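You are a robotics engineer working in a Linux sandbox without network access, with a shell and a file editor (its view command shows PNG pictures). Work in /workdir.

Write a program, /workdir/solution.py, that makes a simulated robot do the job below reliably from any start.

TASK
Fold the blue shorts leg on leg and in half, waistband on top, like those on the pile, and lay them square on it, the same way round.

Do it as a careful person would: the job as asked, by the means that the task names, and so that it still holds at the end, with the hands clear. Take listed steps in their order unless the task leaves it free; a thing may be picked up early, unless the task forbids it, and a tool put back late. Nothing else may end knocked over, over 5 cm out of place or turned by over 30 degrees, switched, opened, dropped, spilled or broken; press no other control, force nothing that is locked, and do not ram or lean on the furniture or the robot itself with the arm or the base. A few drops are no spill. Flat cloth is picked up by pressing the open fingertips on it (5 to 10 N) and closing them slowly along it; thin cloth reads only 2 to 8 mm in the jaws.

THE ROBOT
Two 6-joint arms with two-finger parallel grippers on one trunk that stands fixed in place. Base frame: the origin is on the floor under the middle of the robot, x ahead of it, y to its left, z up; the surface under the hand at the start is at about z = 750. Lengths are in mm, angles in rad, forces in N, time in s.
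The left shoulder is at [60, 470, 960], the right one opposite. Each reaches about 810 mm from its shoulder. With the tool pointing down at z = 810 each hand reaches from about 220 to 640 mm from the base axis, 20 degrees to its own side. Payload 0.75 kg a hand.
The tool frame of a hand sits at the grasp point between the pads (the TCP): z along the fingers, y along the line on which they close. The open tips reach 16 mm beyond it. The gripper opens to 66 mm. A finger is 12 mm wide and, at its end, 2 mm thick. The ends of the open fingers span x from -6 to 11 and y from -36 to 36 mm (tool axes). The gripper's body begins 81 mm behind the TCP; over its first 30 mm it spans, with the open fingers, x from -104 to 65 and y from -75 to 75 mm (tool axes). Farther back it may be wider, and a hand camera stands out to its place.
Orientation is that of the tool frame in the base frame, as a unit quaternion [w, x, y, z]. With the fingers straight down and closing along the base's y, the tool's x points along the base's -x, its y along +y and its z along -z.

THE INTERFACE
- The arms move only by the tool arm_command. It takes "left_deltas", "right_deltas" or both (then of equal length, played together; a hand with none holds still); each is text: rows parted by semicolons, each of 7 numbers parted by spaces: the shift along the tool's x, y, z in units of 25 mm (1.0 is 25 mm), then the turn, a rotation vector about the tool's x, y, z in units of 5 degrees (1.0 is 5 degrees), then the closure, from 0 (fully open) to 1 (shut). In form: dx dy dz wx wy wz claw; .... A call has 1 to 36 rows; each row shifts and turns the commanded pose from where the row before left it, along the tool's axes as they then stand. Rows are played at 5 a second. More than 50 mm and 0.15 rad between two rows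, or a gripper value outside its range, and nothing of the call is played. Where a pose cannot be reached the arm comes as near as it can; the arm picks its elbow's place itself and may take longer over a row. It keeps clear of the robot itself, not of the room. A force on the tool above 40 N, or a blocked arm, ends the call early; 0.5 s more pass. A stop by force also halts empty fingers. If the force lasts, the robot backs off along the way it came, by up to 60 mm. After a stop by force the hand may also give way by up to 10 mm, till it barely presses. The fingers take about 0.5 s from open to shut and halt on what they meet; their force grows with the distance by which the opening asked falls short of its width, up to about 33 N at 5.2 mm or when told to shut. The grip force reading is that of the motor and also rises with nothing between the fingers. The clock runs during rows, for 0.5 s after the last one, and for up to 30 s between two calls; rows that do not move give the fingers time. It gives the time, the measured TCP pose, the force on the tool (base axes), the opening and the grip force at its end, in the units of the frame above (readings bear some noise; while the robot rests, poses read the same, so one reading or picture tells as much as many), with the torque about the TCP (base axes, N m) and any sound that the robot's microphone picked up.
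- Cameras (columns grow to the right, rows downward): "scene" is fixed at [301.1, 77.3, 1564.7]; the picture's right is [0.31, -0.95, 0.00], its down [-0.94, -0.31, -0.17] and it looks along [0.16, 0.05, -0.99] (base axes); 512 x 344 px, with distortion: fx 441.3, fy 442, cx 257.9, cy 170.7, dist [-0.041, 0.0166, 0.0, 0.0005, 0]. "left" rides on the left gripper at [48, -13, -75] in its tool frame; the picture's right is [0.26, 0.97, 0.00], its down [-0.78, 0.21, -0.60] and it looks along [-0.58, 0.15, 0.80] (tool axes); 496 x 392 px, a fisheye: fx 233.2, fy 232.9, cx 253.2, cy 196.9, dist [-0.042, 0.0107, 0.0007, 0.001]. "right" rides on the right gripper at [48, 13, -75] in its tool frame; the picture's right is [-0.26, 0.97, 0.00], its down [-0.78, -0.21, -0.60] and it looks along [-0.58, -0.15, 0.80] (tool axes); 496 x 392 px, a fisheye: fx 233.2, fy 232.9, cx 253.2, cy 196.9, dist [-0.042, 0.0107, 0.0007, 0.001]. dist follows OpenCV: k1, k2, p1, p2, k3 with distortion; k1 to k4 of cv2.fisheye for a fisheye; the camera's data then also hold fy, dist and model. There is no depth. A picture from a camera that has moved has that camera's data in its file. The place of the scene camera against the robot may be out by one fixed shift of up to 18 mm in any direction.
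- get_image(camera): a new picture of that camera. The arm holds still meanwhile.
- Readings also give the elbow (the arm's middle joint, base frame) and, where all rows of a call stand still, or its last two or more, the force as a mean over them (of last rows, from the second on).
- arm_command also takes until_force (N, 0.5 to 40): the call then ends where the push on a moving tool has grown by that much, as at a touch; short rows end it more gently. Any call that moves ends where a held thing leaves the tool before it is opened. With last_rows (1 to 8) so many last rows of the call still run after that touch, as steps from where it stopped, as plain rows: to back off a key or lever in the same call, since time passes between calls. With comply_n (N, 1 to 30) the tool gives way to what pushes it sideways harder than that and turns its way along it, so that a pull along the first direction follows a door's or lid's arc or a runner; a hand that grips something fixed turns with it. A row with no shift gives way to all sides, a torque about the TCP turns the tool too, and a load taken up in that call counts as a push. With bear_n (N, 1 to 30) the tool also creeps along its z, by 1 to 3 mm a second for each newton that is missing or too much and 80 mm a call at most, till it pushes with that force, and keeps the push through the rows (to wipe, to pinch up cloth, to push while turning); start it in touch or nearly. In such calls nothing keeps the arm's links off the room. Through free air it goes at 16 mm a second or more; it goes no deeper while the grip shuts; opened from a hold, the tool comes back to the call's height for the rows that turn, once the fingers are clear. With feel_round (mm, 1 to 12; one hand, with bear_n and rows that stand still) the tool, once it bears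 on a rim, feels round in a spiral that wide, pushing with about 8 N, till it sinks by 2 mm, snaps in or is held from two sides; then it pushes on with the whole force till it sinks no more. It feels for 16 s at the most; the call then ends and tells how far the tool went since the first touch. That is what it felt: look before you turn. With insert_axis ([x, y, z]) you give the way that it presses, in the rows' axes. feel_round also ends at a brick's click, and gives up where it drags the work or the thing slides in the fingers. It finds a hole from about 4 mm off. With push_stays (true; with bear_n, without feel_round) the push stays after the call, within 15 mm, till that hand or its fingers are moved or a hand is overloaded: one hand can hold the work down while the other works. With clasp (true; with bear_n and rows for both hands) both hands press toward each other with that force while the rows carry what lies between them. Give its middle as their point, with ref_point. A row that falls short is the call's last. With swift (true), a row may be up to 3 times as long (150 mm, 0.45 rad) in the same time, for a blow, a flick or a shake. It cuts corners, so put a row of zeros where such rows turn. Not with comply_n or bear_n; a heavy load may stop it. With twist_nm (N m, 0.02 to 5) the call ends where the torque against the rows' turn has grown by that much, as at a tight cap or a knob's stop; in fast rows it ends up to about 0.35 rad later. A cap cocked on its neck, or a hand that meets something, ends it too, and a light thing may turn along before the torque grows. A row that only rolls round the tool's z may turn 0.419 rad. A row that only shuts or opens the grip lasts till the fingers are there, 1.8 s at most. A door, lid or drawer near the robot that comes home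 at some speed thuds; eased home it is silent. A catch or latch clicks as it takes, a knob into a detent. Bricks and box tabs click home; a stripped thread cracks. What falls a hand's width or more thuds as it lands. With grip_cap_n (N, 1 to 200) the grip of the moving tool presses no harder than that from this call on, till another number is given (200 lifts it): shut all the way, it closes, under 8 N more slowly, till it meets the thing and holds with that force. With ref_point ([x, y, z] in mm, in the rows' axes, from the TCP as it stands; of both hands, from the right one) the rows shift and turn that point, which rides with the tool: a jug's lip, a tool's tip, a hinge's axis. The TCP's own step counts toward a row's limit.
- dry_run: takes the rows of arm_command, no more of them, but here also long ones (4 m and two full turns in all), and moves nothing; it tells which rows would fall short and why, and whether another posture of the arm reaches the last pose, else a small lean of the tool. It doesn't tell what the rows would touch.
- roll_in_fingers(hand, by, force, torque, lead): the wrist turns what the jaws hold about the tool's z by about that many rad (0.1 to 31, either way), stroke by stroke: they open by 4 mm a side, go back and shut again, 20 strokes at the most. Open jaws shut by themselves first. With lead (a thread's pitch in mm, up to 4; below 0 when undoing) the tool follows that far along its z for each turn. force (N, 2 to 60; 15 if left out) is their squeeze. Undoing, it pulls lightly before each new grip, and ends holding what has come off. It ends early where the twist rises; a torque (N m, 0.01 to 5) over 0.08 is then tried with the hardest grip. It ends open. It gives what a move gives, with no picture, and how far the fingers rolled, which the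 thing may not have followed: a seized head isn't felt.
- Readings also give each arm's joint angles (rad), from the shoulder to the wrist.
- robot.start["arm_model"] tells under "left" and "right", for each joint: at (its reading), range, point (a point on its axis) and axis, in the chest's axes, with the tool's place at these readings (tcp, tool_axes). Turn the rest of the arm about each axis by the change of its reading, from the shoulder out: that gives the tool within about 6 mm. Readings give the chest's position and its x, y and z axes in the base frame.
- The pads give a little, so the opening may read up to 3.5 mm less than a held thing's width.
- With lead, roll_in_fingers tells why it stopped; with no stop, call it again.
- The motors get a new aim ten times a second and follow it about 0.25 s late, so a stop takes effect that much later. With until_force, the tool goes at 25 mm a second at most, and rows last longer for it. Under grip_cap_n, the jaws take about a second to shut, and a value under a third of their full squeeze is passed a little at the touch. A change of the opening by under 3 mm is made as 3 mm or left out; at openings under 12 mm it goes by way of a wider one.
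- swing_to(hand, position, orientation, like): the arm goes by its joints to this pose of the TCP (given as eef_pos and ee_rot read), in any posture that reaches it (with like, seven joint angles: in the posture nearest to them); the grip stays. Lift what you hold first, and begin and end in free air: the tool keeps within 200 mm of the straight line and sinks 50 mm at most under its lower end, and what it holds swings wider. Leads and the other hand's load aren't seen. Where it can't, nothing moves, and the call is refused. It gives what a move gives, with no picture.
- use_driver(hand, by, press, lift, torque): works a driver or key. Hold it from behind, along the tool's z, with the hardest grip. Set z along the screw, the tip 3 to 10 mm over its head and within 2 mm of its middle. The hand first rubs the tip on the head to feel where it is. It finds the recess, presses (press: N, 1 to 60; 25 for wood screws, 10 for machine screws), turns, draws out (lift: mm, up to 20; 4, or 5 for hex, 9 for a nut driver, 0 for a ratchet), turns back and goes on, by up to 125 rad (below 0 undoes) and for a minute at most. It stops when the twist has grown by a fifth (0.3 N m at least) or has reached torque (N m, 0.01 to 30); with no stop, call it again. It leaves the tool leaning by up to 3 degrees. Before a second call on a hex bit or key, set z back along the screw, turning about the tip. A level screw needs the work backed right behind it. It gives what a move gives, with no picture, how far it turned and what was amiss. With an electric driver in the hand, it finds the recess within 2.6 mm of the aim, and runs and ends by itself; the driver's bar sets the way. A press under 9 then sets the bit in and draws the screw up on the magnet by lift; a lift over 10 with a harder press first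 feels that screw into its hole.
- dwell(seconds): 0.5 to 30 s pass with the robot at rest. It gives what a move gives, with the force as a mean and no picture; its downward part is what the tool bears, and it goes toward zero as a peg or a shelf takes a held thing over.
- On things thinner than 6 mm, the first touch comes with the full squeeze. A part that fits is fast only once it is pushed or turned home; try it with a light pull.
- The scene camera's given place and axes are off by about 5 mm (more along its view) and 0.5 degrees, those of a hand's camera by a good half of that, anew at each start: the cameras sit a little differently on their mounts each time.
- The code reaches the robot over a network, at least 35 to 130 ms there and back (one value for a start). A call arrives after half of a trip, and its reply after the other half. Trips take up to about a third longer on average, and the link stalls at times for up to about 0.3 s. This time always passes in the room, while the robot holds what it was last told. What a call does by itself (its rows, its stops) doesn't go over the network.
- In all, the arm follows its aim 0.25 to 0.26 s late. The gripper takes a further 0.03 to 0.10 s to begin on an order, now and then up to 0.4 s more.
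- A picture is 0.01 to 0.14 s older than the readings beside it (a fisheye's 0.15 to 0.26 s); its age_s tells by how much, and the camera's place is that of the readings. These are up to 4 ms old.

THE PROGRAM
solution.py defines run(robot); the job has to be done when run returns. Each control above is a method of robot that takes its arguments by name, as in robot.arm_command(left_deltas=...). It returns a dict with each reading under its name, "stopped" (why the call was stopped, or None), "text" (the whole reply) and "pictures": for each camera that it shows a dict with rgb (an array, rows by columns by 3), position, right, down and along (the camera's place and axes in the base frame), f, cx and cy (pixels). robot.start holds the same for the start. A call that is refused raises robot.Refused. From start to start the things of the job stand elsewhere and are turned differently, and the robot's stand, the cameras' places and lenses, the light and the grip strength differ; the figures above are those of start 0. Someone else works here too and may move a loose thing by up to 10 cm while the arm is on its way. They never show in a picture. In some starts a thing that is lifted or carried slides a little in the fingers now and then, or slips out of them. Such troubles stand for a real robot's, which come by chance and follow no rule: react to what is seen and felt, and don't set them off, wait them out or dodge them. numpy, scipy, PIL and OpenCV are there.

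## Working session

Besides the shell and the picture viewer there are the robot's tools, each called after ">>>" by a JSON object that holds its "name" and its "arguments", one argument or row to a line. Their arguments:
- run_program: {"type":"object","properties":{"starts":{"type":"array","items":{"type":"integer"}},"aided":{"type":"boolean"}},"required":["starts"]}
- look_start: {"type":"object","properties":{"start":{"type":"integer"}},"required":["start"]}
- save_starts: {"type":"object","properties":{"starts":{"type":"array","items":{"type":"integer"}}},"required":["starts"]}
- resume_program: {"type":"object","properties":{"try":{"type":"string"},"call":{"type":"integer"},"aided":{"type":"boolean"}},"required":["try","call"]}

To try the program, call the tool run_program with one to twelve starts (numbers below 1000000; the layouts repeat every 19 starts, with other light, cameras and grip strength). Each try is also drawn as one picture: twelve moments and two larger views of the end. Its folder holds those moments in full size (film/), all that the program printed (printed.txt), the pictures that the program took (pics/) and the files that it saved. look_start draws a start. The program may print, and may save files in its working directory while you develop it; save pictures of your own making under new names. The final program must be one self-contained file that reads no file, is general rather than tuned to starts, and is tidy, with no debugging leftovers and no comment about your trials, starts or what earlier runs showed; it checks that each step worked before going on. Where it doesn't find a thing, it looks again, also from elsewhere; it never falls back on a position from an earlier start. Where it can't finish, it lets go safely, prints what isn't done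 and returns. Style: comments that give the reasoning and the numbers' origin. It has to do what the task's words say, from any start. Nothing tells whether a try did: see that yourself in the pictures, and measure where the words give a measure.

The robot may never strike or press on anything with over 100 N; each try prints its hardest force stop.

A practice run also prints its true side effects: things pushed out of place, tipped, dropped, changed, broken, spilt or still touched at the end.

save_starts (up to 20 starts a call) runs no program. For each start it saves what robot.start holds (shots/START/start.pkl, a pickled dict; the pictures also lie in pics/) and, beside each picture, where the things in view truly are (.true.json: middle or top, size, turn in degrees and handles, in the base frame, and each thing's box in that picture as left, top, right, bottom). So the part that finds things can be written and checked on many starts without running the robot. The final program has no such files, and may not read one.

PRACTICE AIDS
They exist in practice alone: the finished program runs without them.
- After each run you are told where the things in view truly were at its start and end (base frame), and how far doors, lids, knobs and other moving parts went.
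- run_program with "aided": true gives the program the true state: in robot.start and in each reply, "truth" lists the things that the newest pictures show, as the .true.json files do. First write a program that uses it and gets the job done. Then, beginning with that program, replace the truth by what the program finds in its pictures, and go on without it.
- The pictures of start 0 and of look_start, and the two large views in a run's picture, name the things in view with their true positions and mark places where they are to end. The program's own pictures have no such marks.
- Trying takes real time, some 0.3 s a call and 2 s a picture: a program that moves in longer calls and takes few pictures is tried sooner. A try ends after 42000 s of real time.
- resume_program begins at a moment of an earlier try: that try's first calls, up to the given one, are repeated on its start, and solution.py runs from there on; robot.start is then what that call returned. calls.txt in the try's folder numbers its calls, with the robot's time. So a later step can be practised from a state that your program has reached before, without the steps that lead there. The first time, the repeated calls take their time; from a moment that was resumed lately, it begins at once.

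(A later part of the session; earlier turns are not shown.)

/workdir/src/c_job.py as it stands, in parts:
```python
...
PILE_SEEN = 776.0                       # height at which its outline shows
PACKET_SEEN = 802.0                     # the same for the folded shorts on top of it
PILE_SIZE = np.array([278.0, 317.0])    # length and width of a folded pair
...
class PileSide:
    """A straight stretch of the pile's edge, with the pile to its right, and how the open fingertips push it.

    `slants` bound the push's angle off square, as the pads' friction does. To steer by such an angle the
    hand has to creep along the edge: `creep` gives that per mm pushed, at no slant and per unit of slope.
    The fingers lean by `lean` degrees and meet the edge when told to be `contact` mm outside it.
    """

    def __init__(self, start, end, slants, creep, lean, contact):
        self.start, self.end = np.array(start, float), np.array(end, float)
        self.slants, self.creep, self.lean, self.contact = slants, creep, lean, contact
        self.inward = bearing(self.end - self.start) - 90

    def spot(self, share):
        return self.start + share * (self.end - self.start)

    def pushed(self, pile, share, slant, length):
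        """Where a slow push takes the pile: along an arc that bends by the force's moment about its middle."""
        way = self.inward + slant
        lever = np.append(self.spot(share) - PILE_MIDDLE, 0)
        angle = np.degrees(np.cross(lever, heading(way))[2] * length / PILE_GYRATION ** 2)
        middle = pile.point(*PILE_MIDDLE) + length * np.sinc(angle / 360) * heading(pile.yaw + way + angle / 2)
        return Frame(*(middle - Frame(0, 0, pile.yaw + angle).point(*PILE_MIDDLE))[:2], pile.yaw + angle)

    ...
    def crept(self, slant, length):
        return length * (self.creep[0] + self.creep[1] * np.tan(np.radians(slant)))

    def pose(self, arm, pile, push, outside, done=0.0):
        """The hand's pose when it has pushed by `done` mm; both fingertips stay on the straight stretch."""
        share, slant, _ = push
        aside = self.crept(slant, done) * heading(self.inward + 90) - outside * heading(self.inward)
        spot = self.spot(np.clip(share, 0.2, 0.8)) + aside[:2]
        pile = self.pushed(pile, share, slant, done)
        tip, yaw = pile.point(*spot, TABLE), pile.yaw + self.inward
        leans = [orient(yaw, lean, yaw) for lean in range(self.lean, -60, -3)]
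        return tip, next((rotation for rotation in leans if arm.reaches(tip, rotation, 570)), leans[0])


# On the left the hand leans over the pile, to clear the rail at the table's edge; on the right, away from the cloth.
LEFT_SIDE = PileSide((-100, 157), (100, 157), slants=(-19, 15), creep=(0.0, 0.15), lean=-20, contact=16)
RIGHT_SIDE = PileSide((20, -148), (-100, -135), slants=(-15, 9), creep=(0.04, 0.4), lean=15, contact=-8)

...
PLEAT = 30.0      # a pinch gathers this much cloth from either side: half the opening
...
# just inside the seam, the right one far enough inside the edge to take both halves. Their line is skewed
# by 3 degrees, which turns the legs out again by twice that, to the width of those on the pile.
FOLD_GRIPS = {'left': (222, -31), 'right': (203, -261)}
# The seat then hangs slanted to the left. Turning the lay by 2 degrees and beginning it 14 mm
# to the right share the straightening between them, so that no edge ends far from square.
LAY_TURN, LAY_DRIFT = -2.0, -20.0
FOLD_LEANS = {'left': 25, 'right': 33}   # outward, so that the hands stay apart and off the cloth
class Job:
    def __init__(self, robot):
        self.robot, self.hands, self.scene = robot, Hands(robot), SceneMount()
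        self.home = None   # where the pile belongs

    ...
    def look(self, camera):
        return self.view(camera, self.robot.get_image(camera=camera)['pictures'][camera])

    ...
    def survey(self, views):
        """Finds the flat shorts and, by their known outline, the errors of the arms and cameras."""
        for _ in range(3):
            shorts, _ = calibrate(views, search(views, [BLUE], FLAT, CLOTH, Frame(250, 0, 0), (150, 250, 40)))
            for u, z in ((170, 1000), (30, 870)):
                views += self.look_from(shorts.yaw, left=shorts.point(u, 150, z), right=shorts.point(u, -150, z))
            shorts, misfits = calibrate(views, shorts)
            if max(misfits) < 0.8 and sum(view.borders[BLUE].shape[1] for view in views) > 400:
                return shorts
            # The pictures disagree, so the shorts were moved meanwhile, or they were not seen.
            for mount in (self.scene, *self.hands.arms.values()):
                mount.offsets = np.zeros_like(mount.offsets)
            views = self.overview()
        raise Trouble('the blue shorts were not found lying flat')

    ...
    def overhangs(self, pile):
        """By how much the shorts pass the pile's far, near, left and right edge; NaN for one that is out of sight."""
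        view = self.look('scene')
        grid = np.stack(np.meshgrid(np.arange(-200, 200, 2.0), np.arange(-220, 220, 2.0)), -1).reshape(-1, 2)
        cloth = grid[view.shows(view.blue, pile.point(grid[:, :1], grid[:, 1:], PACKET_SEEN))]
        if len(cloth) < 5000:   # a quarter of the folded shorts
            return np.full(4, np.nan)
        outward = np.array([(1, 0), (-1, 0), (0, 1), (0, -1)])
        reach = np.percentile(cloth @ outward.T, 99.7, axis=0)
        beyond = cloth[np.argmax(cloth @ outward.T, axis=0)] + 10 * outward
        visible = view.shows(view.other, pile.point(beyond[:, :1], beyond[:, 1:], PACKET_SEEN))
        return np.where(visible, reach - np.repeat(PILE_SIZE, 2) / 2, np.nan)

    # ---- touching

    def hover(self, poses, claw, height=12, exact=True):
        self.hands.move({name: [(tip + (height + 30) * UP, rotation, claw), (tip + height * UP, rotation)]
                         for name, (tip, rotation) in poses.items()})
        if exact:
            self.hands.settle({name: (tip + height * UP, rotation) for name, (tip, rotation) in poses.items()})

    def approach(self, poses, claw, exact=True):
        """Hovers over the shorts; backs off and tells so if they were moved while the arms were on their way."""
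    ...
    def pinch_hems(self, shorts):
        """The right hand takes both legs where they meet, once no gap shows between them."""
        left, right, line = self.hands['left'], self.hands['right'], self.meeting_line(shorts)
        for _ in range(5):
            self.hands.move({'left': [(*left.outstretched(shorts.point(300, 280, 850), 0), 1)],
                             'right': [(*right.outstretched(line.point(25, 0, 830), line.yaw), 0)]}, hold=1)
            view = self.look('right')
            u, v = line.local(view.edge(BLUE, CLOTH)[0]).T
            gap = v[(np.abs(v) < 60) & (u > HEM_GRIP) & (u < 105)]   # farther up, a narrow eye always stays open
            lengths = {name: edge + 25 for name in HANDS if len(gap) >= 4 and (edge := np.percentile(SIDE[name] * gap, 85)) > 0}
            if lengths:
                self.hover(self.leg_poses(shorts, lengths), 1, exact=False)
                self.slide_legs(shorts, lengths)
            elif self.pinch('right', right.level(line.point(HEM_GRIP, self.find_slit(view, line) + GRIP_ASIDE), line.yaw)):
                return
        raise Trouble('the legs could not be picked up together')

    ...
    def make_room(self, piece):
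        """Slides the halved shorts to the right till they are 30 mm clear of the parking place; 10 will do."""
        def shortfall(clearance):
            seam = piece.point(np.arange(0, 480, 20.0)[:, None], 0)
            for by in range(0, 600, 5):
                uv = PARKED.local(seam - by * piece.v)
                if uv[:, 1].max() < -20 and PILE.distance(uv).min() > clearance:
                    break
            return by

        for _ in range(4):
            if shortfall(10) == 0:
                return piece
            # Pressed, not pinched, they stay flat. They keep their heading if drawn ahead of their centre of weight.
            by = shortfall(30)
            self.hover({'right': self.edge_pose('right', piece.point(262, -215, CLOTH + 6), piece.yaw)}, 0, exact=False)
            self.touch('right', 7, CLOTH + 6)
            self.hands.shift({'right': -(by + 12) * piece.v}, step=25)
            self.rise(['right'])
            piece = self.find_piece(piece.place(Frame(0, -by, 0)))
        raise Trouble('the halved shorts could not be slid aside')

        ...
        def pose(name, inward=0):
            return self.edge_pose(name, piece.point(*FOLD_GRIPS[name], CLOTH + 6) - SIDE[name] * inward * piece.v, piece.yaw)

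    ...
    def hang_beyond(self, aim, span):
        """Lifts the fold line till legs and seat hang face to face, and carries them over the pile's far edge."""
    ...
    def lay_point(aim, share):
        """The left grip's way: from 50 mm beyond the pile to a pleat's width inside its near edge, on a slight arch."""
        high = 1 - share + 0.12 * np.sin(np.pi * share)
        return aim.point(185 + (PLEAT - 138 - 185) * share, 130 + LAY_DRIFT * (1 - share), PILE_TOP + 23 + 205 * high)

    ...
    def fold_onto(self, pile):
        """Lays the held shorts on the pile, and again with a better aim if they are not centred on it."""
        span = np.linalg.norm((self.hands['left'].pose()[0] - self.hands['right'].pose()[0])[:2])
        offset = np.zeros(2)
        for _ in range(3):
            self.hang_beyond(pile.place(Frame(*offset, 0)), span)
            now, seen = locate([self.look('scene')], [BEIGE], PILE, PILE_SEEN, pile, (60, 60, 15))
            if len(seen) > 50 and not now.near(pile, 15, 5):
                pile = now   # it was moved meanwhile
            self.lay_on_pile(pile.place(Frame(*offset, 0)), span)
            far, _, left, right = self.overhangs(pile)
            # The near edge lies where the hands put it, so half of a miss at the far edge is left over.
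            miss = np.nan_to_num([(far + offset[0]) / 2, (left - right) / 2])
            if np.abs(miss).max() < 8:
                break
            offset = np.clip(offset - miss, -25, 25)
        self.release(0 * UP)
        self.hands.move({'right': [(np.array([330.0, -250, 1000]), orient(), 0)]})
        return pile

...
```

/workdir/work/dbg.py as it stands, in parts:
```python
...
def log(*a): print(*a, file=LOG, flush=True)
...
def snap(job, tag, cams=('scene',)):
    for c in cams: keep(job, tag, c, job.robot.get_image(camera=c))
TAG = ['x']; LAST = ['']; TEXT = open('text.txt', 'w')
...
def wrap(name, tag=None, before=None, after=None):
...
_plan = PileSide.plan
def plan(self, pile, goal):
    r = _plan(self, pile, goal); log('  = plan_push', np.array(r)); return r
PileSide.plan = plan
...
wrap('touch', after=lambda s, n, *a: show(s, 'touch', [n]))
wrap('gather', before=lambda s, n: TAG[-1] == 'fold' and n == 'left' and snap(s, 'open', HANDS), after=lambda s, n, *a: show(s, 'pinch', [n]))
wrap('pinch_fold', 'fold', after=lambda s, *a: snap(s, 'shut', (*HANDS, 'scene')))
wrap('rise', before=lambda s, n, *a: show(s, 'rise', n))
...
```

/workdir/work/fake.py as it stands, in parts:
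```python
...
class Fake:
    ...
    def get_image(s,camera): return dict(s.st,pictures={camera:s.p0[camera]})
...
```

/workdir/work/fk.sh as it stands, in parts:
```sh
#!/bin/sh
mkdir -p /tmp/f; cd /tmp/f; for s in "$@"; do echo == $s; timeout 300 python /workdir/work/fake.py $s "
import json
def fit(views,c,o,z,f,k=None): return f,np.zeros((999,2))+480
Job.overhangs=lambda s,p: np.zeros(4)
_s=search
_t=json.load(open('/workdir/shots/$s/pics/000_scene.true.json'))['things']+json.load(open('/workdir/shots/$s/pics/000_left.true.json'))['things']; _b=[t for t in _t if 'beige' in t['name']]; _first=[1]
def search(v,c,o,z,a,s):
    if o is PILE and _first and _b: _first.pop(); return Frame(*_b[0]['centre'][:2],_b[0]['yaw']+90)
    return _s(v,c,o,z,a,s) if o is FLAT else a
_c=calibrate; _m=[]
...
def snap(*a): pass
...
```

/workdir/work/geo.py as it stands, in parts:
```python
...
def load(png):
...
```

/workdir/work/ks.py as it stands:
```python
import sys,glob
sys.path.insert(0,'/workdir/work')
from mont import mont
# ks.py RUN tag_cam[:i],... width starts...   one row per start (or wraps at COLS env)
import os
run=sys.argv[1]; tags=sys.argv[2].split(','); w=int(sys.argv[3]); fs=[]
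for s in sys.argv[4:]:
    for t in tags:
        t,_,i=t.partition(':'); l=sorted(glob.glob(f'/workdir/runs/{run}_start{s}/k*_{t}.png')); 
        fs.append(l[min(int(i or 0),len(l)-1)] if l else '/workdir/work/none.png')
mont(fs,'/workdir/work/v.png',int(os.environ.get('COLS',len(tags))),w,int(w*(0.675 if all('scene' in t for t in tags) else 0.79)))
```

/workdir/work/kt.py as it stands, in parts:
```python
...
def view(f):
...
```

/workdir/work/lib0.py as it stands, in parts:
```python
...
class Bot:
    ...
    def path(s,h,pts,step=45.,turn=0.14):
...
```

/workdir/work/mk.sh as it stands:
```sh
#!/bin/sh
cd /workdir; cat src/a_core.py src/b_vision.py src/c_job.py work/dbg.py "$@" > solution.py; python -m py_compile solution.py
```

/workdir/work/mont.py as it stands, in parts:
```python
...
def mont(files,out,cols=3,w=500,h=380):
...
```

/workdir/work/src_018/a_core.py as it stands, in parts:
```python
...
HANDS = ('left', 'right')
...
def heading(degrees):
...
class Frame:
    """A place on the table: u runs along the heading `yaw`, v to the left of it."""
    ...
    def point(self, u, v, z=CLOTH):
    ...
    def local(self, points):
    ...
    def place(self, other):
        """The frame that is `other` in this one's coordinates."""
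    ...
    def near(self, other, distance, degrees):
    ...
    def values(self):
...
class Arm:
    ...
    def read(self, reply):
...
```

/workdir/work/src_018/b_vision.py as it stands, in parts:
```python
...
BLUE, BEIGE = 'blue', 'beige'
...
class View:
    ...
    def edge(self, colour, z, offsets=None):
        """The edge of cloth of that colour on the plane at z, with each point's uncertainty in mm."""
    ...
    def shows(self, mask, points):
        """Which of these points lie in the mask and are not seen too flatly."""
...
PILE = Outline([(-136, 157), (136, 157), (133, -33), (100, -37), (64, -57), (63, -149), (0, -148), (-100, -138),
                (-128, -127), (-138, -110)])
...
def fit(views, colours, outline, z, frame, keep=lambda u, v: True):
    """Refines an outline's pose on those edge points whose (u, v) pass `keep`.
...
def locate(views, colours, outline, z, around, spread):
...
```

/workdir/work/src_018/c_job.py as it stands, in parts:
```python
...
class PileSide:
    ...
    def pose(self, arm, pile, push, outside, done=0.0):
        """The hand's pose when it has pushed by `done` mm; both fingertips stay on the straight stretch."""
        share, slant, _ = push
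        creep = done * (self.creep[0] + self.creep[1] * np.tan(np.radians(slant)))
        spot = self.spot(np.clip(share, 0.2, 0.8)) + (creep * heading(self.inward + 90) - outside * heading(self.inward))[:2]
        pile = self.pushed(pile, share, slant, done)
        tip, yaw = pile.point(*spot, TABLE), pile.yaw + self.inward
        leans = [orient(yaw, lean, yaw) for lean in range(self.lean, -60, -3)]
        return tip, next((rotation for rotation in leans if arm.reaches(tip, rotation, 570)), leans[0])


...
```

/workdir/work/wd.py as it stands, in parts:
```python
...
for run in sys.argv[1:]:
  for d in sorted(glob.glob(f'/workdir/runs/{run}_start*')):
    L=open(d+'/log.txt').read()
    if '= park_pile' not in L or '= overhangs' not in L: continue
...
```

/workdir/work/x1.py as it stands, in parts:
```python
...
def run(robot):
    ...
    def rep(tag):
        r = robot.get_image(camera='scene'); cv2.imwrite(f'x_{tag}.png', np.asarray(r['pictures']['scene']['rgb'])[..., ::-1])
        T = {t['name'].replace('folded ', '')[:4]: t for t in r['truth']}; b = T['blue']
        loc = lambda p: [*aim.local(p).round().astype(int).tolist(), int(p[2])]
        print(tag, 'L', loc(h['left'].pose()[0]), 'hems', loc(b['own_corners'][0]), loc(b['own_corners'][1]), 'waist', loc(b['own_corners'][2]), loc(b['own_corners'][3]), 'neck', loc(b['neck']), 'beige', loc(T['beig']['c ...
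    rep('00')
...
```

>>> {"name": "resume_program", "arguments": {
  "try": "019_start227",
  "call": 103,
  "aided": true
}}

```text
start 227: the program ran to its end; ended at 166 s after 22 calls; force stops 0; side effects: shorts pile was pushed out of place; shorts is still touched; picture: runs/020_start227/film.png
truly, at the start (base frame, mm): blue shorts middle [448.0, 85.0, 753.0], its own corners (two of the hem, then the upper outer ends) [[227.0, -244.0, 756.0], [194.0, 389.0, 756.0], [679.0, 296.0, 757.0], [699.0, -97.0, 760.0]], the middle of its top edge [689.0, 97.0, 753.0], 100% lying open
truly, at the end (base frame, mm): blue shorts middle [381.0, 204.0, 793.0], its own corners (two of the hem, then the upper outer ends) [[420.0, 27.0, 783.0], [430.0, 29.0, 799.0], [530.0, 138.0, 784.0], [531.0, 140.0, 806.0]], the middle of its top edge [542.0, 332.0, 795.0], 29% lying open; folded beige shorts middle [389.0, 183.0, 774.0], turned -94.0 degrees; folded grey shorts middle [378.0, 194.0, 758.0], turned -98.0 degrees
truly, parts that move: iron heat dial turns from 0 (shut) to 270 (open) degrees: 0 at the start, 0 to 0 on the way, 0 at the end
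00 L [184, 112, 1009] hems [136, -156, 829] [160, -162, 822] waist [174, -38, 753] [217, -46, 760] neck [224, 144, 775] beige [-1, -1, 774]
01 L [161, 112, 987] hems [94, -150, 806] [119, -155, 797] waist [191, -38, 751] [224, -41, 756] neck [217, 148, 755] beige [-1, -1, 774]
02 L [127, 114, 985] hems [76, -160, 814] [103, -164, 806] waist [190, -46, 751] [217, -48, 756] neck [202, 144, 756] beige [-1, -1, 774]
03 L [98, 115, 970] hems [50, -155, 794] [80, -158, 786] waist [186, -44, 751] [208, -45, 759] neck [195, 146, 754] beige [-1, -1, 774]
04 L [69, 118, 952] hems [56, -154, 781] [88, -159, 775] waist [187, -44, 751] [208, -44, 761] neck [193, 147, 755] beige [-1, -1, 774]
05 L [39, 118, 931] hems [57, -153, 777] [89, -155, 765] waist [186, -44, 751] [206, -44, 763] neck [192, 147, 754] beige [-1, -1, 774]
06 L [9, 121, 910] hems [58, -153, 778] [94, -156, 772] waist [186, -44, 751] [204, -45, 765] neck [193, 147, 754] beige [-1, -1, 774]
07 L [-20, 124, 885] hems [55, -155, 781] [86, -157, 790] waist [184, -45, 752] [198, -44, 766] neck [192, 148, 757] beige [-1, -1, 774]
08 L [-48, 126, 862] hems [56, -155, 778] [80, -156, 791] waist [173, -42, 753] [185, -41, 769] neck [180, 151, 764] beige [-1, -1, 774]
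09 L [-77, 127, 835] hems [55, -156, 781] [70, -155, 796] waist [161, -38, 763] [169, -39, 786] neck [166, 154, 783] beige [-1, -1, 774]
10 L [-105, 130, 803] hems [41, -154, 783] [51, -152, 799] waist [144, -36, 784] [144, -34, 806] neck [141, 159, 795] beige [-1, -1, 774]
```

```bash
cd /workdir/work && cat > ov.py <<'E'
from kt import *
import re,sys
globals().update(ns)
def truth(f): return {t['name'].replace('folded ','')[:4]:t for t in pickle.load(open(f[:-4]+'.pkl','rb')).get('truth') or []}
def fr(t): return Frame(*t['centre'][:2],t['yaw']+90)
grid=np.stack(np.meshgrid(np.arange(-200,200,2.0),np.arange(-220,220,2.0)),-1).reshape(-1,2); outward=np.array([(1,0),(-1,0),(0,1),(0,-1)])
R=[];E=[];ims=[]
for run in sys.argv[1:]:
  for d in sorted(glob.glob(f'/workdir/runs/{run}_start*')):
    fs=sorted(glob.glob(d+'/k*.png')); L=open(d+'/log.txt').read(); pile=Frame(*map(float,re.findall(r'= park_pile t=\d+ \[(.*?)\]',L)[0].split()))
    last=None
    for i,f in enumerate(fs):
        T=truth(f)
        if 'beig' in T: last=fr(T['beig'])
        if '_top2_scene' in f:
            v0=view(f); now,seen=locate([v0],[BEIGE],PILE,PILE_SEEN,pile,(60,60,15)); E.append(np.r_[now.values()-last.values(),pile.values()-last.values()])
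            f=fs[i+1]; v=view(f); T=truth(f); b=T['blue']
            nxt=next((fr(truth(g)['beig']) for g in fs[i+1:] if 'beig' in truth(g)),last)
            P=last.local(np.array(b['own_corners']+[b['neck']]+b['corners'])); tr=(P@outward.T).max(0)
            after,s2=fit([v],[BEIGE],PILE,PILE_SEEN,now,lambda u,v:u<-100)
            uv=now.local(v.edge(BEIGE,PILE_SEEN)[0]); near=uv[(uv[:,0]<-110)&(uv[:,0]>-200)&(np.abs(uv[:,1]-20)<110)]
            uv0=now.local(v0.edge(BEIGE,PILE_SEEN)[0]); near0=uv0[(uv0[:,0]<-110)&(uv0[:,0]>-200)&(np.abs(uv0[:,1]-20)<110)]
            row=[]
            for z,p in ((802,99.7),(790,99.7),(790,99.9),(785,99.9)):
                cloth=grid[v.shows(v.blue,now.point(grid[:,:1],grid[:,1:],z))]; reach=np.percentile(cloth@outward.T,p,axis=0)
                beyond=cloth[np.argmax(cloth@outward.T,axis=0)]+10*outward; vis=v.shows(v.other,now.point(beyond[:,:1],beyond[:,1:],z))
                row.append(np.where(vis,reach-tr,np.nan)[[0,2,3]])
            R.append(row)
            print(d[-3:],len(seen),'true',(tr-[139,139,158.5,158.5]).round(),'err',row[2].round(),'dragged',last.local(nxt.origin).round(),'near edge',len(near0),np.median(near0[:,0]).round() if len(near0) else None,len(near),np.median(near[:,0]).round() if len(near) else None)
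R=np.array(R); print(np.nanmean(R,0).round(1)); print(np.nanstd(R,0).round(1)); print(np.isnan(R).mean(0).round(2)); E=np.array(E); print(E.mean(0).round(1),E.std(0).round(1))
E
python ov.py 018 019; COLS=4 python ks.py 019 over_scene 400 209 211 214 220 224 227 213 218
```

```text
Traceback (most recent call last):
  File "/workdir/work/ov.py", line 16, in <module>
    v0=view(f); now,seen=locate([v0],[BEIGE],PILE,PILE_SEEN,pile,(60,60,15)); E.append(np.r_[now.values()-last.values(),pile.values()-last.values()])
                                                  ^^^^^^^^^
NameError: name 'PILE_SEEN' is not defined
```

View /workdir/work/v.png

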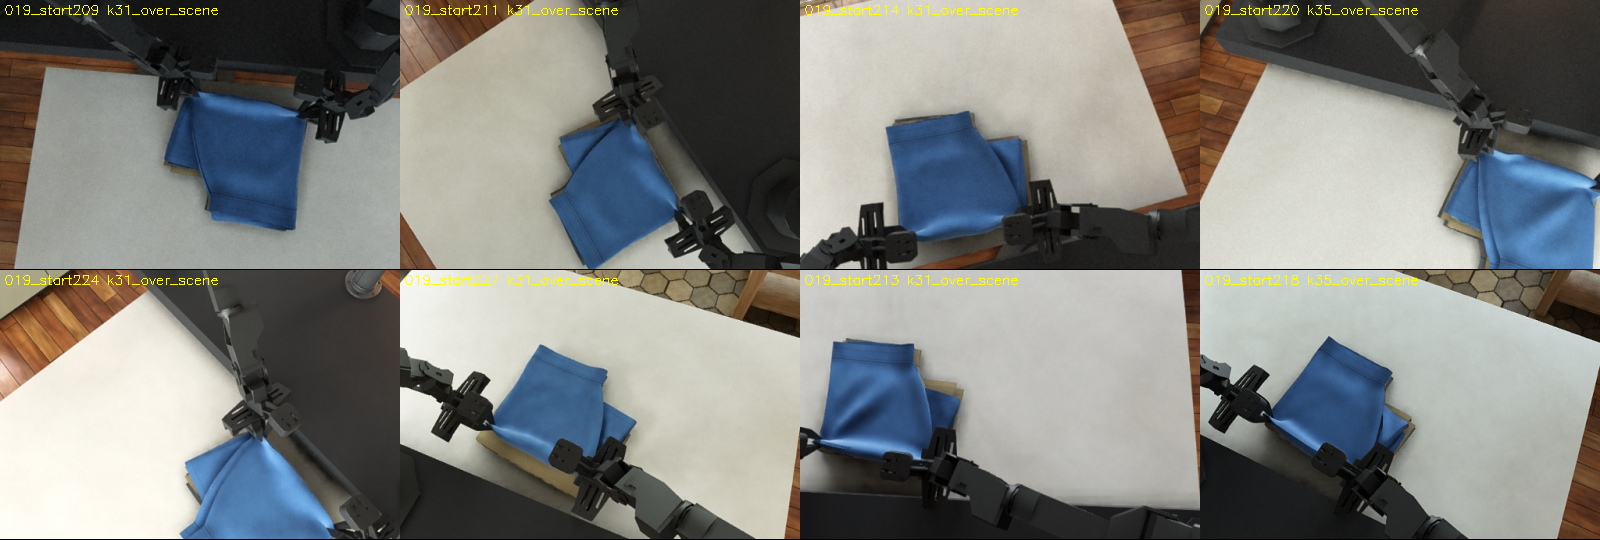

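```bash
cd /workdir/work && sed -i 's/^globals().update(ns)/exec(open("\/workdir\/src\/c_job.py").read(),ns); globals().update(ns)/' ov.py && python - <<'E'
s=open('ov.py').read()
s=s.replace("            R.append(row)\n","""            R.append(row)
            U,V=np.meshgrid(np.arange(-170,-125,4.0),np.arange(-100,140,3.0),indexing='ij'); G=now.point(U[...,None],V[...,None],PILE_SEEN)
            dim=(v.tint<-0.065)&(v.tint>-0.3)&(v.rgb.max(2)>55); prof=(100*v.shows(dim,G).mean(1)).round().astype(int); prof2=(100*v.shows(v.beige,G).mean(1)).round().astype(int)
""").replace("""'near edge',len(near0),np.median(near0[:,0]).round() if len(near0) else None,len(near),np.median(near[:,0]).round() if len(near) else None)""","*prof,'|',*prof2[3:9])")
open('ov.py','w').write(s)
E
python ov.py 018 019
```

```text
192 123 true [  6. -30.  -8. -15.] err [ 1. -2. -6.] dragged [0. 0.] 39 40 39 45 40 26 16 54 76 78 76 59 | 45 34 9 0 0 48
193 103 true [  2. -11.  11.  -7.] err [ 1.  1. -6.] dragged [0. 0.] 0 0 0 0 0 0 0 0 0 0 0 0 | 0 0 0 0 0 0
193 87 true [  3. -15.   2.   2.] err [ 2.  2. -6.] dragged [0. 0.] 1 0 0 0 0 0 0 0 4 2 0 0 | 0 0 0 0 0 0
196 124 true [ -3. -11.   8. -19.] err [-2. -1.  0.] dragged [-0.  1.] 0 0 0 0 0 0 0 0 1 0 0 0 | 0 0 0 0 0 0
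196 124 true [  6. -19.  -7.  -1.] err [-1. -1. -6.] dragged [-1. -0.] 0 0 0 0 0 0 0 0 4 0 0 0 | 0 0 0 0 0 0
197 104 true [  2. -11.  -7.  -8.] err [ 1. nan -6.] dragged [0. 0.] 1 1 1 1 0 0 0 0 0 0 0 0 | 0 0 0 0 0 0
198 140 true [  3. -11.  -0. -31.] err [-4. -0.  4.] dragged [0. 0.] 0 0 0 0 0 0 0 0 0 0 0 0 | 0 0 0 0 0 0
198 136 true [  7. -17. -14. -19.] err [-2. -1.  5.] dragged [0. 0.] 0 0 0 0 0 0 0 0 0 0 0 0 | 0 0 0 0 0 0
199 121 true [ -2. -11.   1. -10.] err [ 1. nan -5.] dragged [0. 0.] 4 2 11 6 4 2 1 0 50 54 28 6 | 0 0 0 0 0 0
201 40 true [  9. -14.   8.  -5.] err [nan nan -5.] dragged [0. 0.] 8 8 1 6 4 2 4 6 14 0 0 0 | 0 0 0 0 0 0
202 106 true [ 13. -22.   6. -19.] err [-0.  3. -3.] dragged [0. 0.] 60 62 64 70 78 32 0 0 64 89 88 86 | 0 0 0 0 0 0
202 105 true [ 12. -27. -12.  -3.] err [-3.  3. -6.] dragged [-9.  1.] 71 74 72 16 0 0 75 100 100 95 90 66 | 0 0 0 0 0 6
203 137 true [  5. -20.  10. -15.] err [ 2. -0. -1.] dragged [-2.  1.] 6 6 5 11 4 0 0 0 32 8 10 1 | 0 0 0 0 0 0
203 136 true [  9. -24.   1.  -5.] err [ 0.  1. -1.] dragged [0. 0.] 2 4 5 8 6 0 0 0 14 41 28 11 | 0 0 0 0 0 0
205 91 true [  2. -13.  -1. -12.] err [-1. -1. -2.] dragged [0. 0.] 0 0 0 0 0 0 0 0 8 0 0 0 | 0 0 0 0 0 0
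206 63 true [ -2. -11.  -0. -13.] err [ 1.  2. -3.] dragged [0. 0.] 0 0 0 0 0 0 0 0 0 0 0 0 | 0 0 0 0 0 0
207 90 true [ 12. -21.   4. -37.] err [-1. nan  5.] dragged [0. 0.] 4 2 2 2 1 2 1 0 2 0 0 0 | 0 0 0 0 0 0
207 74 true [ 10. -15.  -8. -24.] err [-1. -0.  6.] dragged [0. 0.] 0 0 0 0 0 0 0 0 0 0 0 0 | 0 0 0 0 0 0
209 67 true [  8. -18.   1.  -6.] err [ 1.  0. -2.] dragged [0. 0.] 0 0 0 0 0 0 0 0 0 0 0 0 | 0 0 0 0 0 0
210 48 true [  0. -10.  -3.  -5.] err [ -3.  14. -11.] dragged [0. 0.] 0 0 0 0 0 0 0 0 0 0 0 0 | 0 0 0 0 0 0
211 129 true [ -1. -20.   3. -11.] err [-0. nan -8.] dragged [0. 0.] 0 0 0 0 0 0 0 0 28 8 0 0 | 0 0 0 0 0 1
213 125 true [ 3.  0.  5. -5.] err [-6.  2. -5.] dragged [0. 0.] 0 0 0 0 0 0 0 0 0 0 0 0 | 0 0 0 0 0 0
214 149 true [ -9.  -7.   6. -21.] err [-0. -0. -4.] dragged [0. 0.] 6 8 2 6 0 1 0 0 0 0 0 0 | 0 0 0 0 0 0
214 150 true [  2. -20.  -3. -10.] err [-1.  0. -2.] dragged [-20.   3.] 10 5 1 59 84 81 81 81 46 15 10 6 | 0 0 0 0 0 0
215 67 true [ -5. -21.   7.  -9.] err [-2. -6.  0.] dragged [0. 0.] 0 0 0 0 2 0 0 0 0 0 0 0 | 0 0 0 0 0 0
218 90 true [ -0.  -0.  -3. -13.] err [-1.  2. -1.] dragged [0. 0.] 0 0 0 0 0 0 0 0 0 0 0 0 | 0 0 0 0 0 0
220 61 true [  6. -20.  12.  -7.] err [nan -9. -4.] dragged [0. 0.] 8 4 12 14 14 11 12 4 0 0 0 0 | 1 0 0 0 0 0
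223 74 true [ 15. -13.  22. -13.] err [-6. -4. -4.] dragged [0. 0.] 8 4 4 6 5 2 0 5 2 0 0 0 | 0 0 0 0 0 0
223 69 true [ 16. -14.   8.   0.] err [-5. -4. -5.] dragged [0. 0.] 20 6 6 0 1 0 1 0 2 0 2 0 | 0 0 0 0 0 0
224 59 true [  1. -13.   1.  -3.] err [-4. nan -4.] dragged [0. 0.] 0 2 2 4 0 0 0 0 0 0 0 0 | 0 0 0 0 0 0
226 110 true [ 11. -17.   6. -20.] err [-6. -1.  3.] dragged [0. 0.] 76 79 89 88 54 14 5 0 48 100 60 44 | 0 0 0 0 0 0
226 109 true [ 12. -24.   1.  -4.] err [-3. -2. -6.] dragged [0. 0.] 64 75 88 89 72 19 2 0 50 100 82 75 | 0 0 0 0 0 0
227 117 true [ -0. -18.  -3.  -5.] err [ 3. -1. -5.] dragged [-21.   4.] 41 15 36 79 92 100 100 100 95 94 94 70 | 48 71 91 100 100 94
[[-7.5 -7.  -5.9]
 [-3.5 -2.4 -5.7]
 [-1.4 -0.1 -2.9]
 [ 0.3  1.7 -2.8]]
[[4.  3.8 3.9]
 [3.  4.1 4.2]
 [2.4 3.9 3.8]
 [2.6 4.1 4.3]]
[[0.06 0.12 0.  ]
 [0.06 0.18 0.  ]
 [0.06 0.18 0.  ]
 [0.06 0.06 0.03]]
[ 2.4 -0.5 -0.3  1.6  0.3 -0.1] [3.  2.3 0.5 3.4 2.3 0.4]
```

```bash
cd /workdir && cat > solution.py <<'E'
import cv2, numpy as np, pickle
def run(robot):
    for c in ('left', 'right'):
        p = robot.get_image(camera=c)['pictures'][c]
        cv2.imwrite(f'k00_end_{c}.png', np.asarray(p['rgb'])[..., ::-1])
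        pickle.dump({k: v for k, v in p.items() if k != 'rgb'}, open(f'k00_end_{c}.pkl', 'wb'))
E
for s in 213 214 218; do grep -A1 '^down2' runs/019_start$s/log.txt | grep -o 't=[0-9.]* l' | tail -1; t=$(grep '^down2' runs/019_start$s/log.txt | tail -1 | grep -o 't=[0-9.]*' | cut -c3-); grep " $t s" runs/019_start$s/calls.txt; done
```

```text
t=167.4 l
114 167.4 s arm_command
t=187.3 l
120 187.3 s arm_command
121 187.3 s get_image
t=190.9 l
121 190.9 s arm_command
```

>>> {"name": "resume_program", "arguments": {
  "try": "019_start227",
  "call": 109
}}

```text
start 227: the program ran to its end; ended at 163 s after 2 calls; force stops 0; side effects: shorts pile was pushed out of place; shorts is still touched; picture: runs/021_start227/film.png
truly, at the start (base frame, mm): blue shorts middle [448.0, 85.0, 753.0], its own corners (two of the hem, then the upper outer ends) [[227.0, -244.0, 756.0], [194.0, 389.0, 756.0], [679.0, 296.0, 757.0], [699.0, -97.0, 760.0]], the middle of its top edge [689.0, 97.0, 753.0], 100% lying open
truly, at the end (base frame, mm): blue shorts middle [376.0, 203.0, 792.0], its own corners (two of the hem, then the upper outer ends) [[414.0, 32.0, 778.0], [424.0, 27.0, 794.0], [522.0, 135.0, 775.0], [525.0, 137.0, 798.0]], the middle of its top edge [538.0, 328.0, 794.0], 29% lying open; folded beige shorts middle [368.0, 188.0, 774.0], turned -97.0 degrees; folded grey shorts middle [378.0, 194.0, 758.0], turned -98.0 degrees
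```

>>> {"name": "resume_program", "arguments": {
  "try": "019_start218",
  "call": 121
}}

```text
start 218: the program ran to its end; ended at 191 s after 2 calls; force stops 0; side effects: shorts pile was pushed out of place; shorts is still touched; picture: runs/022_start218/film.png
truly, at the start (base frame, mm): blue shorts middle [436.0, 56.0, 753.0], its own corners (two of the hem, then the upper outer ends) [[217.0, -274.0, 756.0], [180.0, 359.0, 757.0], [666.0, 268.0, 757.0], [688.0, -125.0, 760.0]], the middle of its top edge [677.0, 70.0, 753.0], 100% lying open
truly, at the end (base frame, mm): blue shorts middle [358.0, 214.0, 792.0], its own corners (two of the hem, then the upper outer ends) [[376.0, 44.0, 784.0], [398.0, 46.0, 800.0], [511.0, 145.0, 787.0], [500.0, 134.0, 806.0]], the middle of its top edge [527.0, 323.0, 809.0], 30% lying open; folded beige shorts middle [377.0, 190.0, 774.0], turned -96.0 degrees; folded grey shorts middle [370.0, 191.0, 758.0], turned -98.0 degrees
```

>>> {"name": "resume_program", "arguments": {
  "try": "019_start214",
  "call": 120
}}

```text
start 214: the program ran to its end; ended at 187 s after 2 calls; force stops 0; side effects: shorts pile was pushed out of place; shorts is still touched; picture: runs/023_start214/film.png
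truly, at the start (base frame, mm): blue shorts middle [484.0, 105.0, 753.0], its own corners (two of the hem, then the upper outer ends) [[261.0, -223.0, 756.0], [232.0, 410.0, 757.0], [716.0, 314.0, 757.0], [734.0, -78.0, 760.0]], the middle of its top edge [726.0, 116.0, 753.0], 100% lying open; folded beige shorts middle [482.0, 640.0, 774.0], turned -83.0 degrees
truly, at the end (base frame, mm): blue shorts middle [366.0, 208.0, 792.0], its own corners (two of the hem, then the upper outer ends) [[416.0, 43.0, 772.0], [431.0, 48.0, 788.0], [519.0, 153.0, 773.0], [516.0, 144.0, 801.0]], the middle of its top edge [520.0, 338.0, 800.0], 29% lying open; folded beige shorts middle [361.0, 200.0, 774.0], turned -96.0 degrees; folded grey shorts middle [375.0, 199.0, 758.0], turned -98.0 degrees
```

```bash
cd /workdir/work && python - <<'E'
import sys; sys.path.insert(0,'.')
from mont import mont
fs=[f'/workdir/runs/{r}/k00_end_{c}.png' for c in ('left','right') for r in ('021_start227','022_start218','023_start214')]
mont(fs,'v.png',3,496,392)
E
```

```text
(no output)
```

View /workdir/work/v.png

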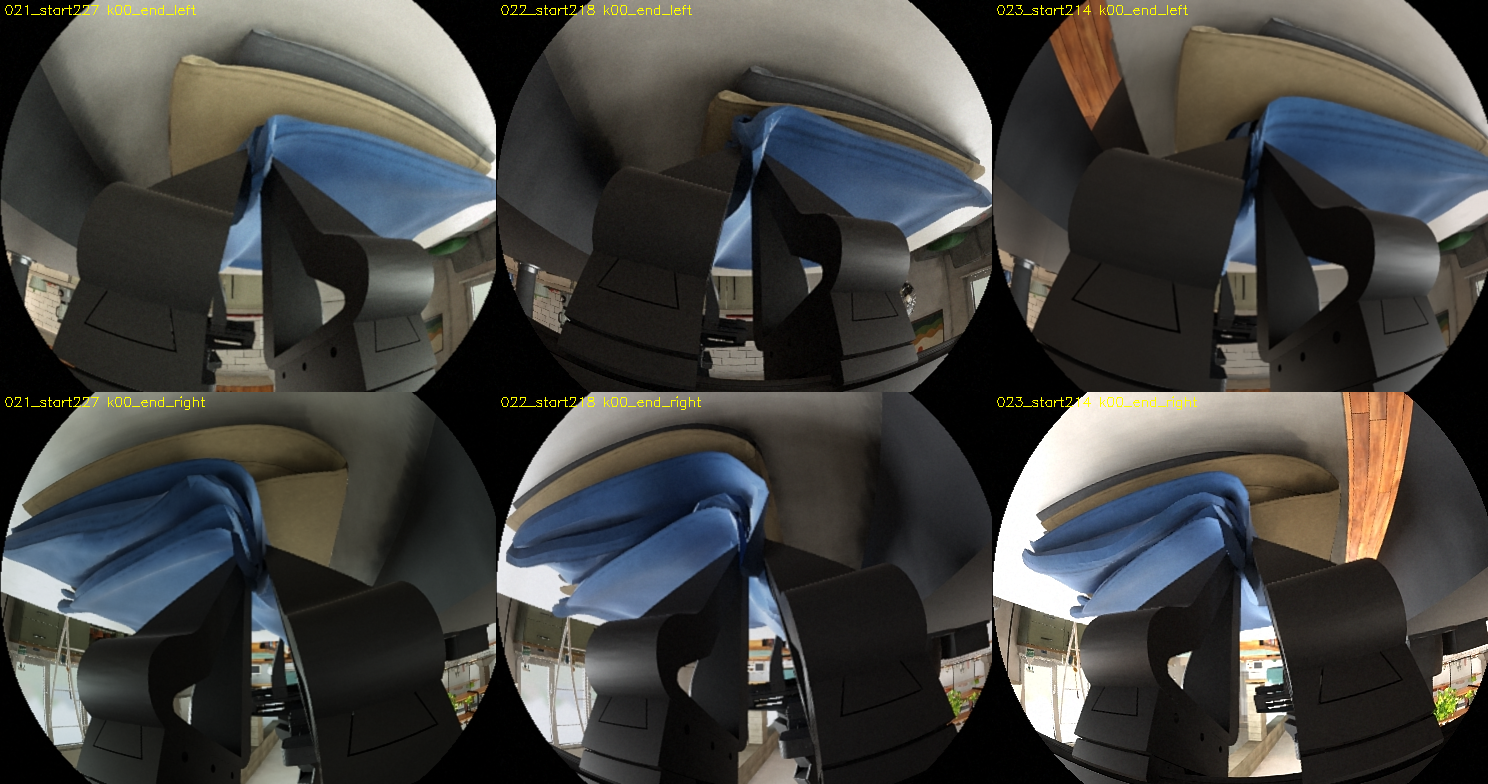

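```bash
cd /workdir/work && cat > t7.py <<'E'
from kt import *
globals().update(ns)
ims=[]
for r in ('021_start227','022_start218','023_start214'):
    v=view(f'/workdir/runs/{r}/k00_end_left.png')
    t=np.clip((-v.tint)/0.4*255,0,255).astype('u1'); a=cv2.applyColorMap(t,cv2.COLORMAP_JET)
    m=((v.tint<-0.11)&(v.tint>-0.3)&(v.rgb.max(2)>35)); b=v.rgb[...,::-1].astype('u1').copy(); b[m]=(0,255,255)
    ims.append(np.vstack([a[:220],b[:220]]))
    for row in (130,): print(r,[ (c,round(float(v.tint[row,c]),2),int(v.rgb[row,c].max())) for c in range(150,240,8)])
cv2.imwrite('v.png',np.hstack(ims))
E
python t7.py
```

```text
021_start227 [(150, -0.02, 102), (158, -0.03, 94), (166, -0.05, 85), (174, -0.15, 105), (182, -0.16, 113), (190, -0.16, 111), (198, -0.16, 115), (206, -0.17, 110), (214, -0.16, 115), (222, -0.17, 116), (230, -0.17, 105), (238, -0.18, 101)]
022_start218 [(150, -0.04, 60), (158, -0.04, 67), (166, -0.04, 65), (174, -0.05, 59), (182, -0.05, 55), (190, -0.05, 55), (198, -0.05, 52), (206, -0.1, 45), (214, -0.18, 48), (222, -0.2, 49), (230, -0.2, 43), (238, 0.15, 39)]
023_start214 [(150, -0.03, 79), (158, -0.03, 79), (166, -0.04, 78), (174, -0.04, 76), (182, -0.11, 71), (190, -0.15, 74), (198, -0.16, 77), (206, -0.16, 82), (214, -0.15, 79), (222, -0.15, 76), (230, -0.16, 69), (238, -0.1, 40)]
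```

View /workdir/work/v.png

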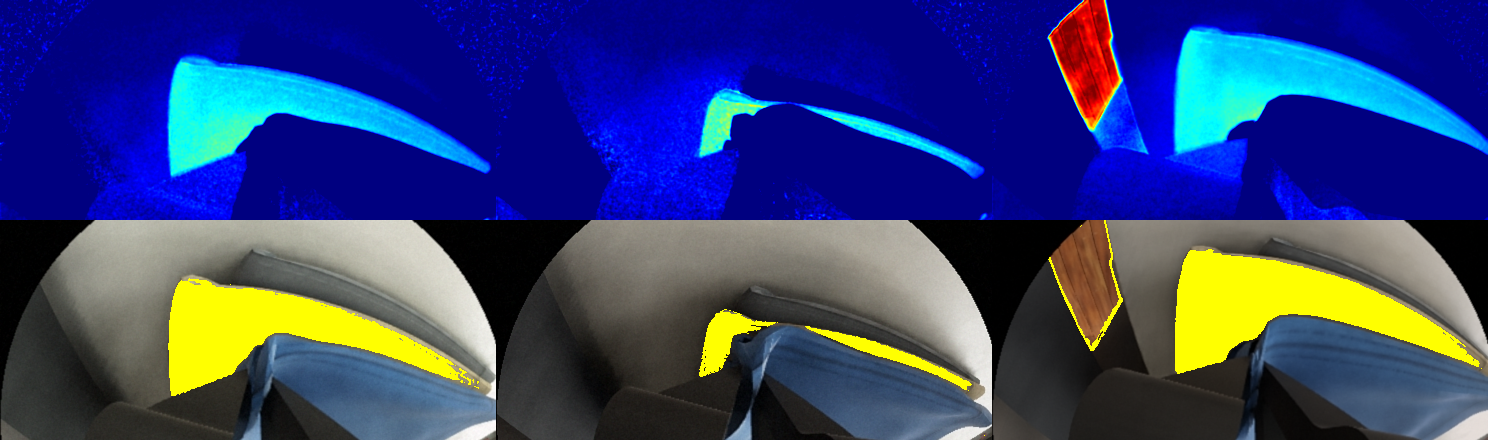

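```bash
cd /workdir && cp -r src work/src_019 && python - <<'E'
p='src/c_job.py'; s=open(p).read()
def rep(a,b):
    global s
    assert s.count(a)==1,a
    s=s.replace(a,b)
i=s.index("    def plan(self, pile, goal):"); j=s.index("    def pose(self, arm, pile, push")
s=s[:i]+'''    def plan(self, pile, goal, stages=1):
        """The first of so many pushes (share of the side, slant, length) that together end nearest the goal."""
        def miss(pushes):
            end = pile
            for push in pushes.reshape(-1, 3):
                end = self.pushed(end, *push)
            # A degree counts as 2 mm. Slight weights keep the stages alike.
            return np.r_[(end.values() - goal.values()) * [1, 1, 2], (pushes[:3] - pushes[-3:]) * [10, 0.5, 0.3]]

        bounds = [0.1, self.slants[0], 0] * stages, [0.9, self.slants[1], 600] * stages
        return least_squares(miss, [0.5, 0, 100] * stages, bounds=bounds, x_scale=[0.1, 5, 30] * stages).x[:3]

'''+s[j:]
rep("""        aside = self.crept(slant, done) * heading(self.inward + 90) - outside * heading(self.inward)
        spot = self.spot(np.clip(share, 0.2, 0.8)) + aside[:2]
""","""        creep = done * (self.creep[0] + self.creep[1] * np.tan(np.radians(slant)))
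        spot = self.spot(np.clip(share, 0.2, 0.8)) + (creep * heading(self.inward + 90) - outside * heading(self.inward))[:2]
""")
rep('''    The fingers lean by `lean` degrees and meet the edge when told to be `contact` mm outside it.
''','''    The fingers lean by `lean` degrees and meet the edge when told to be `contact` mm outside it.
    Where slant steers too little, the way goes in two `stages`, which steer by turning the pile to and fro.
''')
rep("""    def __init__(self, start, end, slants, creep, lean, contact):""","""    def __init__(self, start, end, slants, creep, lean, contact, stages):""")
rep("self.slants, self.creep, self.lean, self.contact = slants, creep, lean, contact","self.slants, self.creep, self.lean, self.contact, self.stages = slants, creep, lean, contact, stages")
rep("lean=-20, contact=16)","lean=-20, contact=16, stages=1)")
rep("PileSide((20, -148), (-100, -135), slants=(-15, 9), creep=(0.04, 0.4), lean=15, contact=-8)","PileSide((20, -146), (-100, -139), slants=(-18, 1), creep=(0.05, 0.3), lean=15, contact=-8, stages=2)")
rep("""        for _ in range(5):
            push = side.plan(pile, goal)""","""        for stages in (side.stages, 1, 1, 1):
            push = side.plan(pile, goal, stages)""")
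rep("PACKET_SEEN = 802.0 ","PACKET_SEEN = 790.0 ")
rep("np.percentile(cloth @ outward.T, 99.7, axis=0)","np.percentile(cloth @ outward.T, 99.9, axis=0)")
rep("{'left': (222, -31), 'right': (203, -261)}","{'left': (225, -31), 'right': (206, -261)}")
rep("# by 3 degrees, which turns","# by 5 degrees, which turns")
rep("LAY_TURN, LAY_DRIFT = -2.0, -20.0","LAY_TURN, LAY_DRIFT = -2.0, -22.0")
rep("beginning it 14 mm","beginning it 22 mm")
rep("(PLEAT - 138 - 185) * share, 130 + LAY_DRIFT","(PLEAT - 136 - 185) * share, 126 + LAY_DRIFT")
rep('''    # ---- touching
''','''    def dragged(self, pile):
        """How far the pile's top pair has come toward the robot, as the left camera sees it beside the held fold."""
        view = self.look('left')
        # In the hands' shade, beige is too dark for the usual mask, but its tint is the stronger: about -0.17.
        beige = (view.tint < -0.1) & (view.tint > -0.3) & (view.rgb.max(2) > 30)
        past, v = np.meshgrid(np.arange(-10, 46.0), np.arange(115, 145, 3.0))
        covered = view.shows(beige, pile.point(-136 - past[..., None], v[..., None], PILE_SEEN)).mean(0) > 0.5
        return past[0, covered].max(initial=0)

    # ---- touching
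''')
rep("""        for _ in range(3):
            self.hang_beyond(""","""        for _ in range(4):
            self.hang_beyond(""")
rep("""            far, _, left, right = self.overhangs(pile)
""","""            # A hem can catch on the light top pair and draw it along; the next lay then goes where that lies.
            if (drag := self.dragged(pile)) > 10:
                pile = pile.place(Frame(-drag, 0, 0))
                continue
            far, _, left, right = self.overhangs(pile)
""")
rep("if np.abs(miss).max() < 8:","if np.abs(miss).max() < 6.5:")
open(p,'w').write(s)
p='work/dbg.py'; s=open(p).read()
rep("""def plan(self, pile, goal):
    r = _plan(self, pile, goal)""","""def plan(self, pile, goal, stages=1):
    r = _plan(self, pile, goal, stages)""")
rep("""wrap('gather', before=lambda s, n: TAG[-1] == 'fold' and n == 'left' and snap(s, 'open', HANDS), after""","""wrap('gather', after""")
rep("""wrap('pinch_fold', 'fold', after=lambda s, *a: snap(s, 'shut', (*HANDS, 'scene')))""","""wrap('dragged', 'drag')""")
open(p,'w').write(s)
E
work/mk.sh && cd work && python - <<'E'
import json,glob,numpy as np,time
ns={}; exec(''.join(open('/workdir/src/'+f).read() for f in ('a_core.py','b_vision.py','c_job.py')),ns); globals().update(ns)
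np.set_printoptions(precision=2,suppress=True)
import re
homes={}
for f in glob.glob('/workdir/runs/01[789]_start*/log.txt'):
    m=re.findall(r'^push right \[(.*?)\] \[(.*?)\]',open(f).read(),re.M)
    if m: homes[int(f.split('start')[1][:3])%19]=[Frame(*map(float,x.split())) for x in m[-1]]
for k in sorted(homes):
    p,g=homes[k]; t=time.time(); a=RIGHT_SIDE.plan(p,g,2); t=time.time()-t; q=RIGHT_SIDE.pushed(p,*a); b=RIGHT_SIDE.plan(q,g); r=RIGHT_SIDE.pushed(q,*b)
    print(k,g.values().round(),a,q.yaw.__round__(),b,(r.values()-g.values()).round(),round(t,2))
E
sed -i 's/^Job.overhangs=lambda s,p: np.zeros(4)/Job.overhangs=lambda s,p: np.zeros(4); Job.dragged=lambda s,p: 0/' fk.sh; N=3 ./fk.sh 17 14
```

```text
0 [400. 663.  -4.] [  0.23   0.74 241.35] 5 [  0.4    1.   241.35] [ 0. -0.  0.] 0.03
1 [374. 453.  -2.] [  0.1   -1.67 130.56] 11 [  0.55   1.   128.51] [3. 0. 1.] 0.03
2 [424. 648.   2.] [  0.32  -0.64 230.2 ] -1 [  0.32  -0.64 230.2 ] [ 0.  0. -0.] 0.03
3 [512. 673.  18.] [  0.59 -15.87 243.56] 5 [  0.59 -15.87 243.56] [ 0.  0. -0.] 0.03
4 [444. 437.  -7.] [  0.5   -5.31 125.72] -5 [  0.5   -5.31 125.72] [0. 0. 0.] 0.02
5 [477. 640.   7.] [  0.59 -11.4  230.3 ] 5 [  0.59 -11.4  230.3 ] [ 0.  0. -0.] 0.03
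6 [396. 620.  13.] [  0.31  -2.69 211.25] 4 [  0.31  -2.69 211.25] [-0.  0.  0.] 0.02
7 [398. 601.  24.] [  0.39  -8.97 207.57] 10 [  0.39  -8.97 207.57] [ 0. -0. -0.] 0.02
8 [370. 585.   8.] [  0.2    1.   195.29] 5 [  0.28   1.   195.29] [0. 0. 0.] 0.04
9 [393. 625.   1.] [  0.23   0.93 215.44] 3 [  0.33   1.   215.44] [ 0. -0.  0.] 0.04
11 [394. 443. -19.] [  0.1   -0.19 130.59] 11 [  0.84   1.   126.46] [ 3. -0.  1.] 0.02
12 [384. 528.  -3.] [  0.18   1.   172.35] 6 [  0.44   1.   172.35] [ 0. -0.  0.] 0.03
13 [414. 629. -13.] [  0.23   0.75 222.06] 5 [  0.51   1.   222.05] [ 0. -0.  0.] 0.03
14 [398. 485. -11.] [  0.18   1.   149.53] 6 [  0.57   1.   149.5 ] [ 1. -0.  0.] 0.02
15 [422. 558.  22.] [  0.46 -12.53 182.51] 8 [  0.46 -12.53 182.51] [0. 0. 0.] 0.02
16 [423. 562.   4.] [  0.38  -3.9  188.39] -1 [  0.38  -3.9  188.39] [-0.  0. -0.] 0.02
17 [381. 652.  -0.] [  0.22   0.79 230.09] 7 [  0.39   1.   230.09] [0. 0. 0.] 0.03
18 [364. 606.   7.] [  0.16   0.89 211.19] 11 [  0.36   1.   211.19] [0. 0. 0.] 0.02
== 17
Done: the shorts lie folded on the pile.
done 179.00000000000003
== 14
Done: the shorts lie folded on the pile.
done 183.79999999999995
```

```bash
cd /workdir && python - <<'E'
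p='src/c_job.py'; s=open(p).read()
s=s.replace("np.meshgrid(np.arange(-10, 46.0), np.arange(115, 145, 3.0))","np.meshgrid(np.arange(45.0), np.arange(115, 145, 3.0))")
s=s.replace("        return past[0, covered].max(initial=0)\n","        return np.cumprod(covered).sum()   # the millimetres up to the first that is not beige\n")
open(p,'w').write(s)
E
work/mk.sh; grep -n "cumprod" solution.py
```

```text
695:        return np.cumprod(covered).sum()   # the millimetres up to the first that is not beige
```

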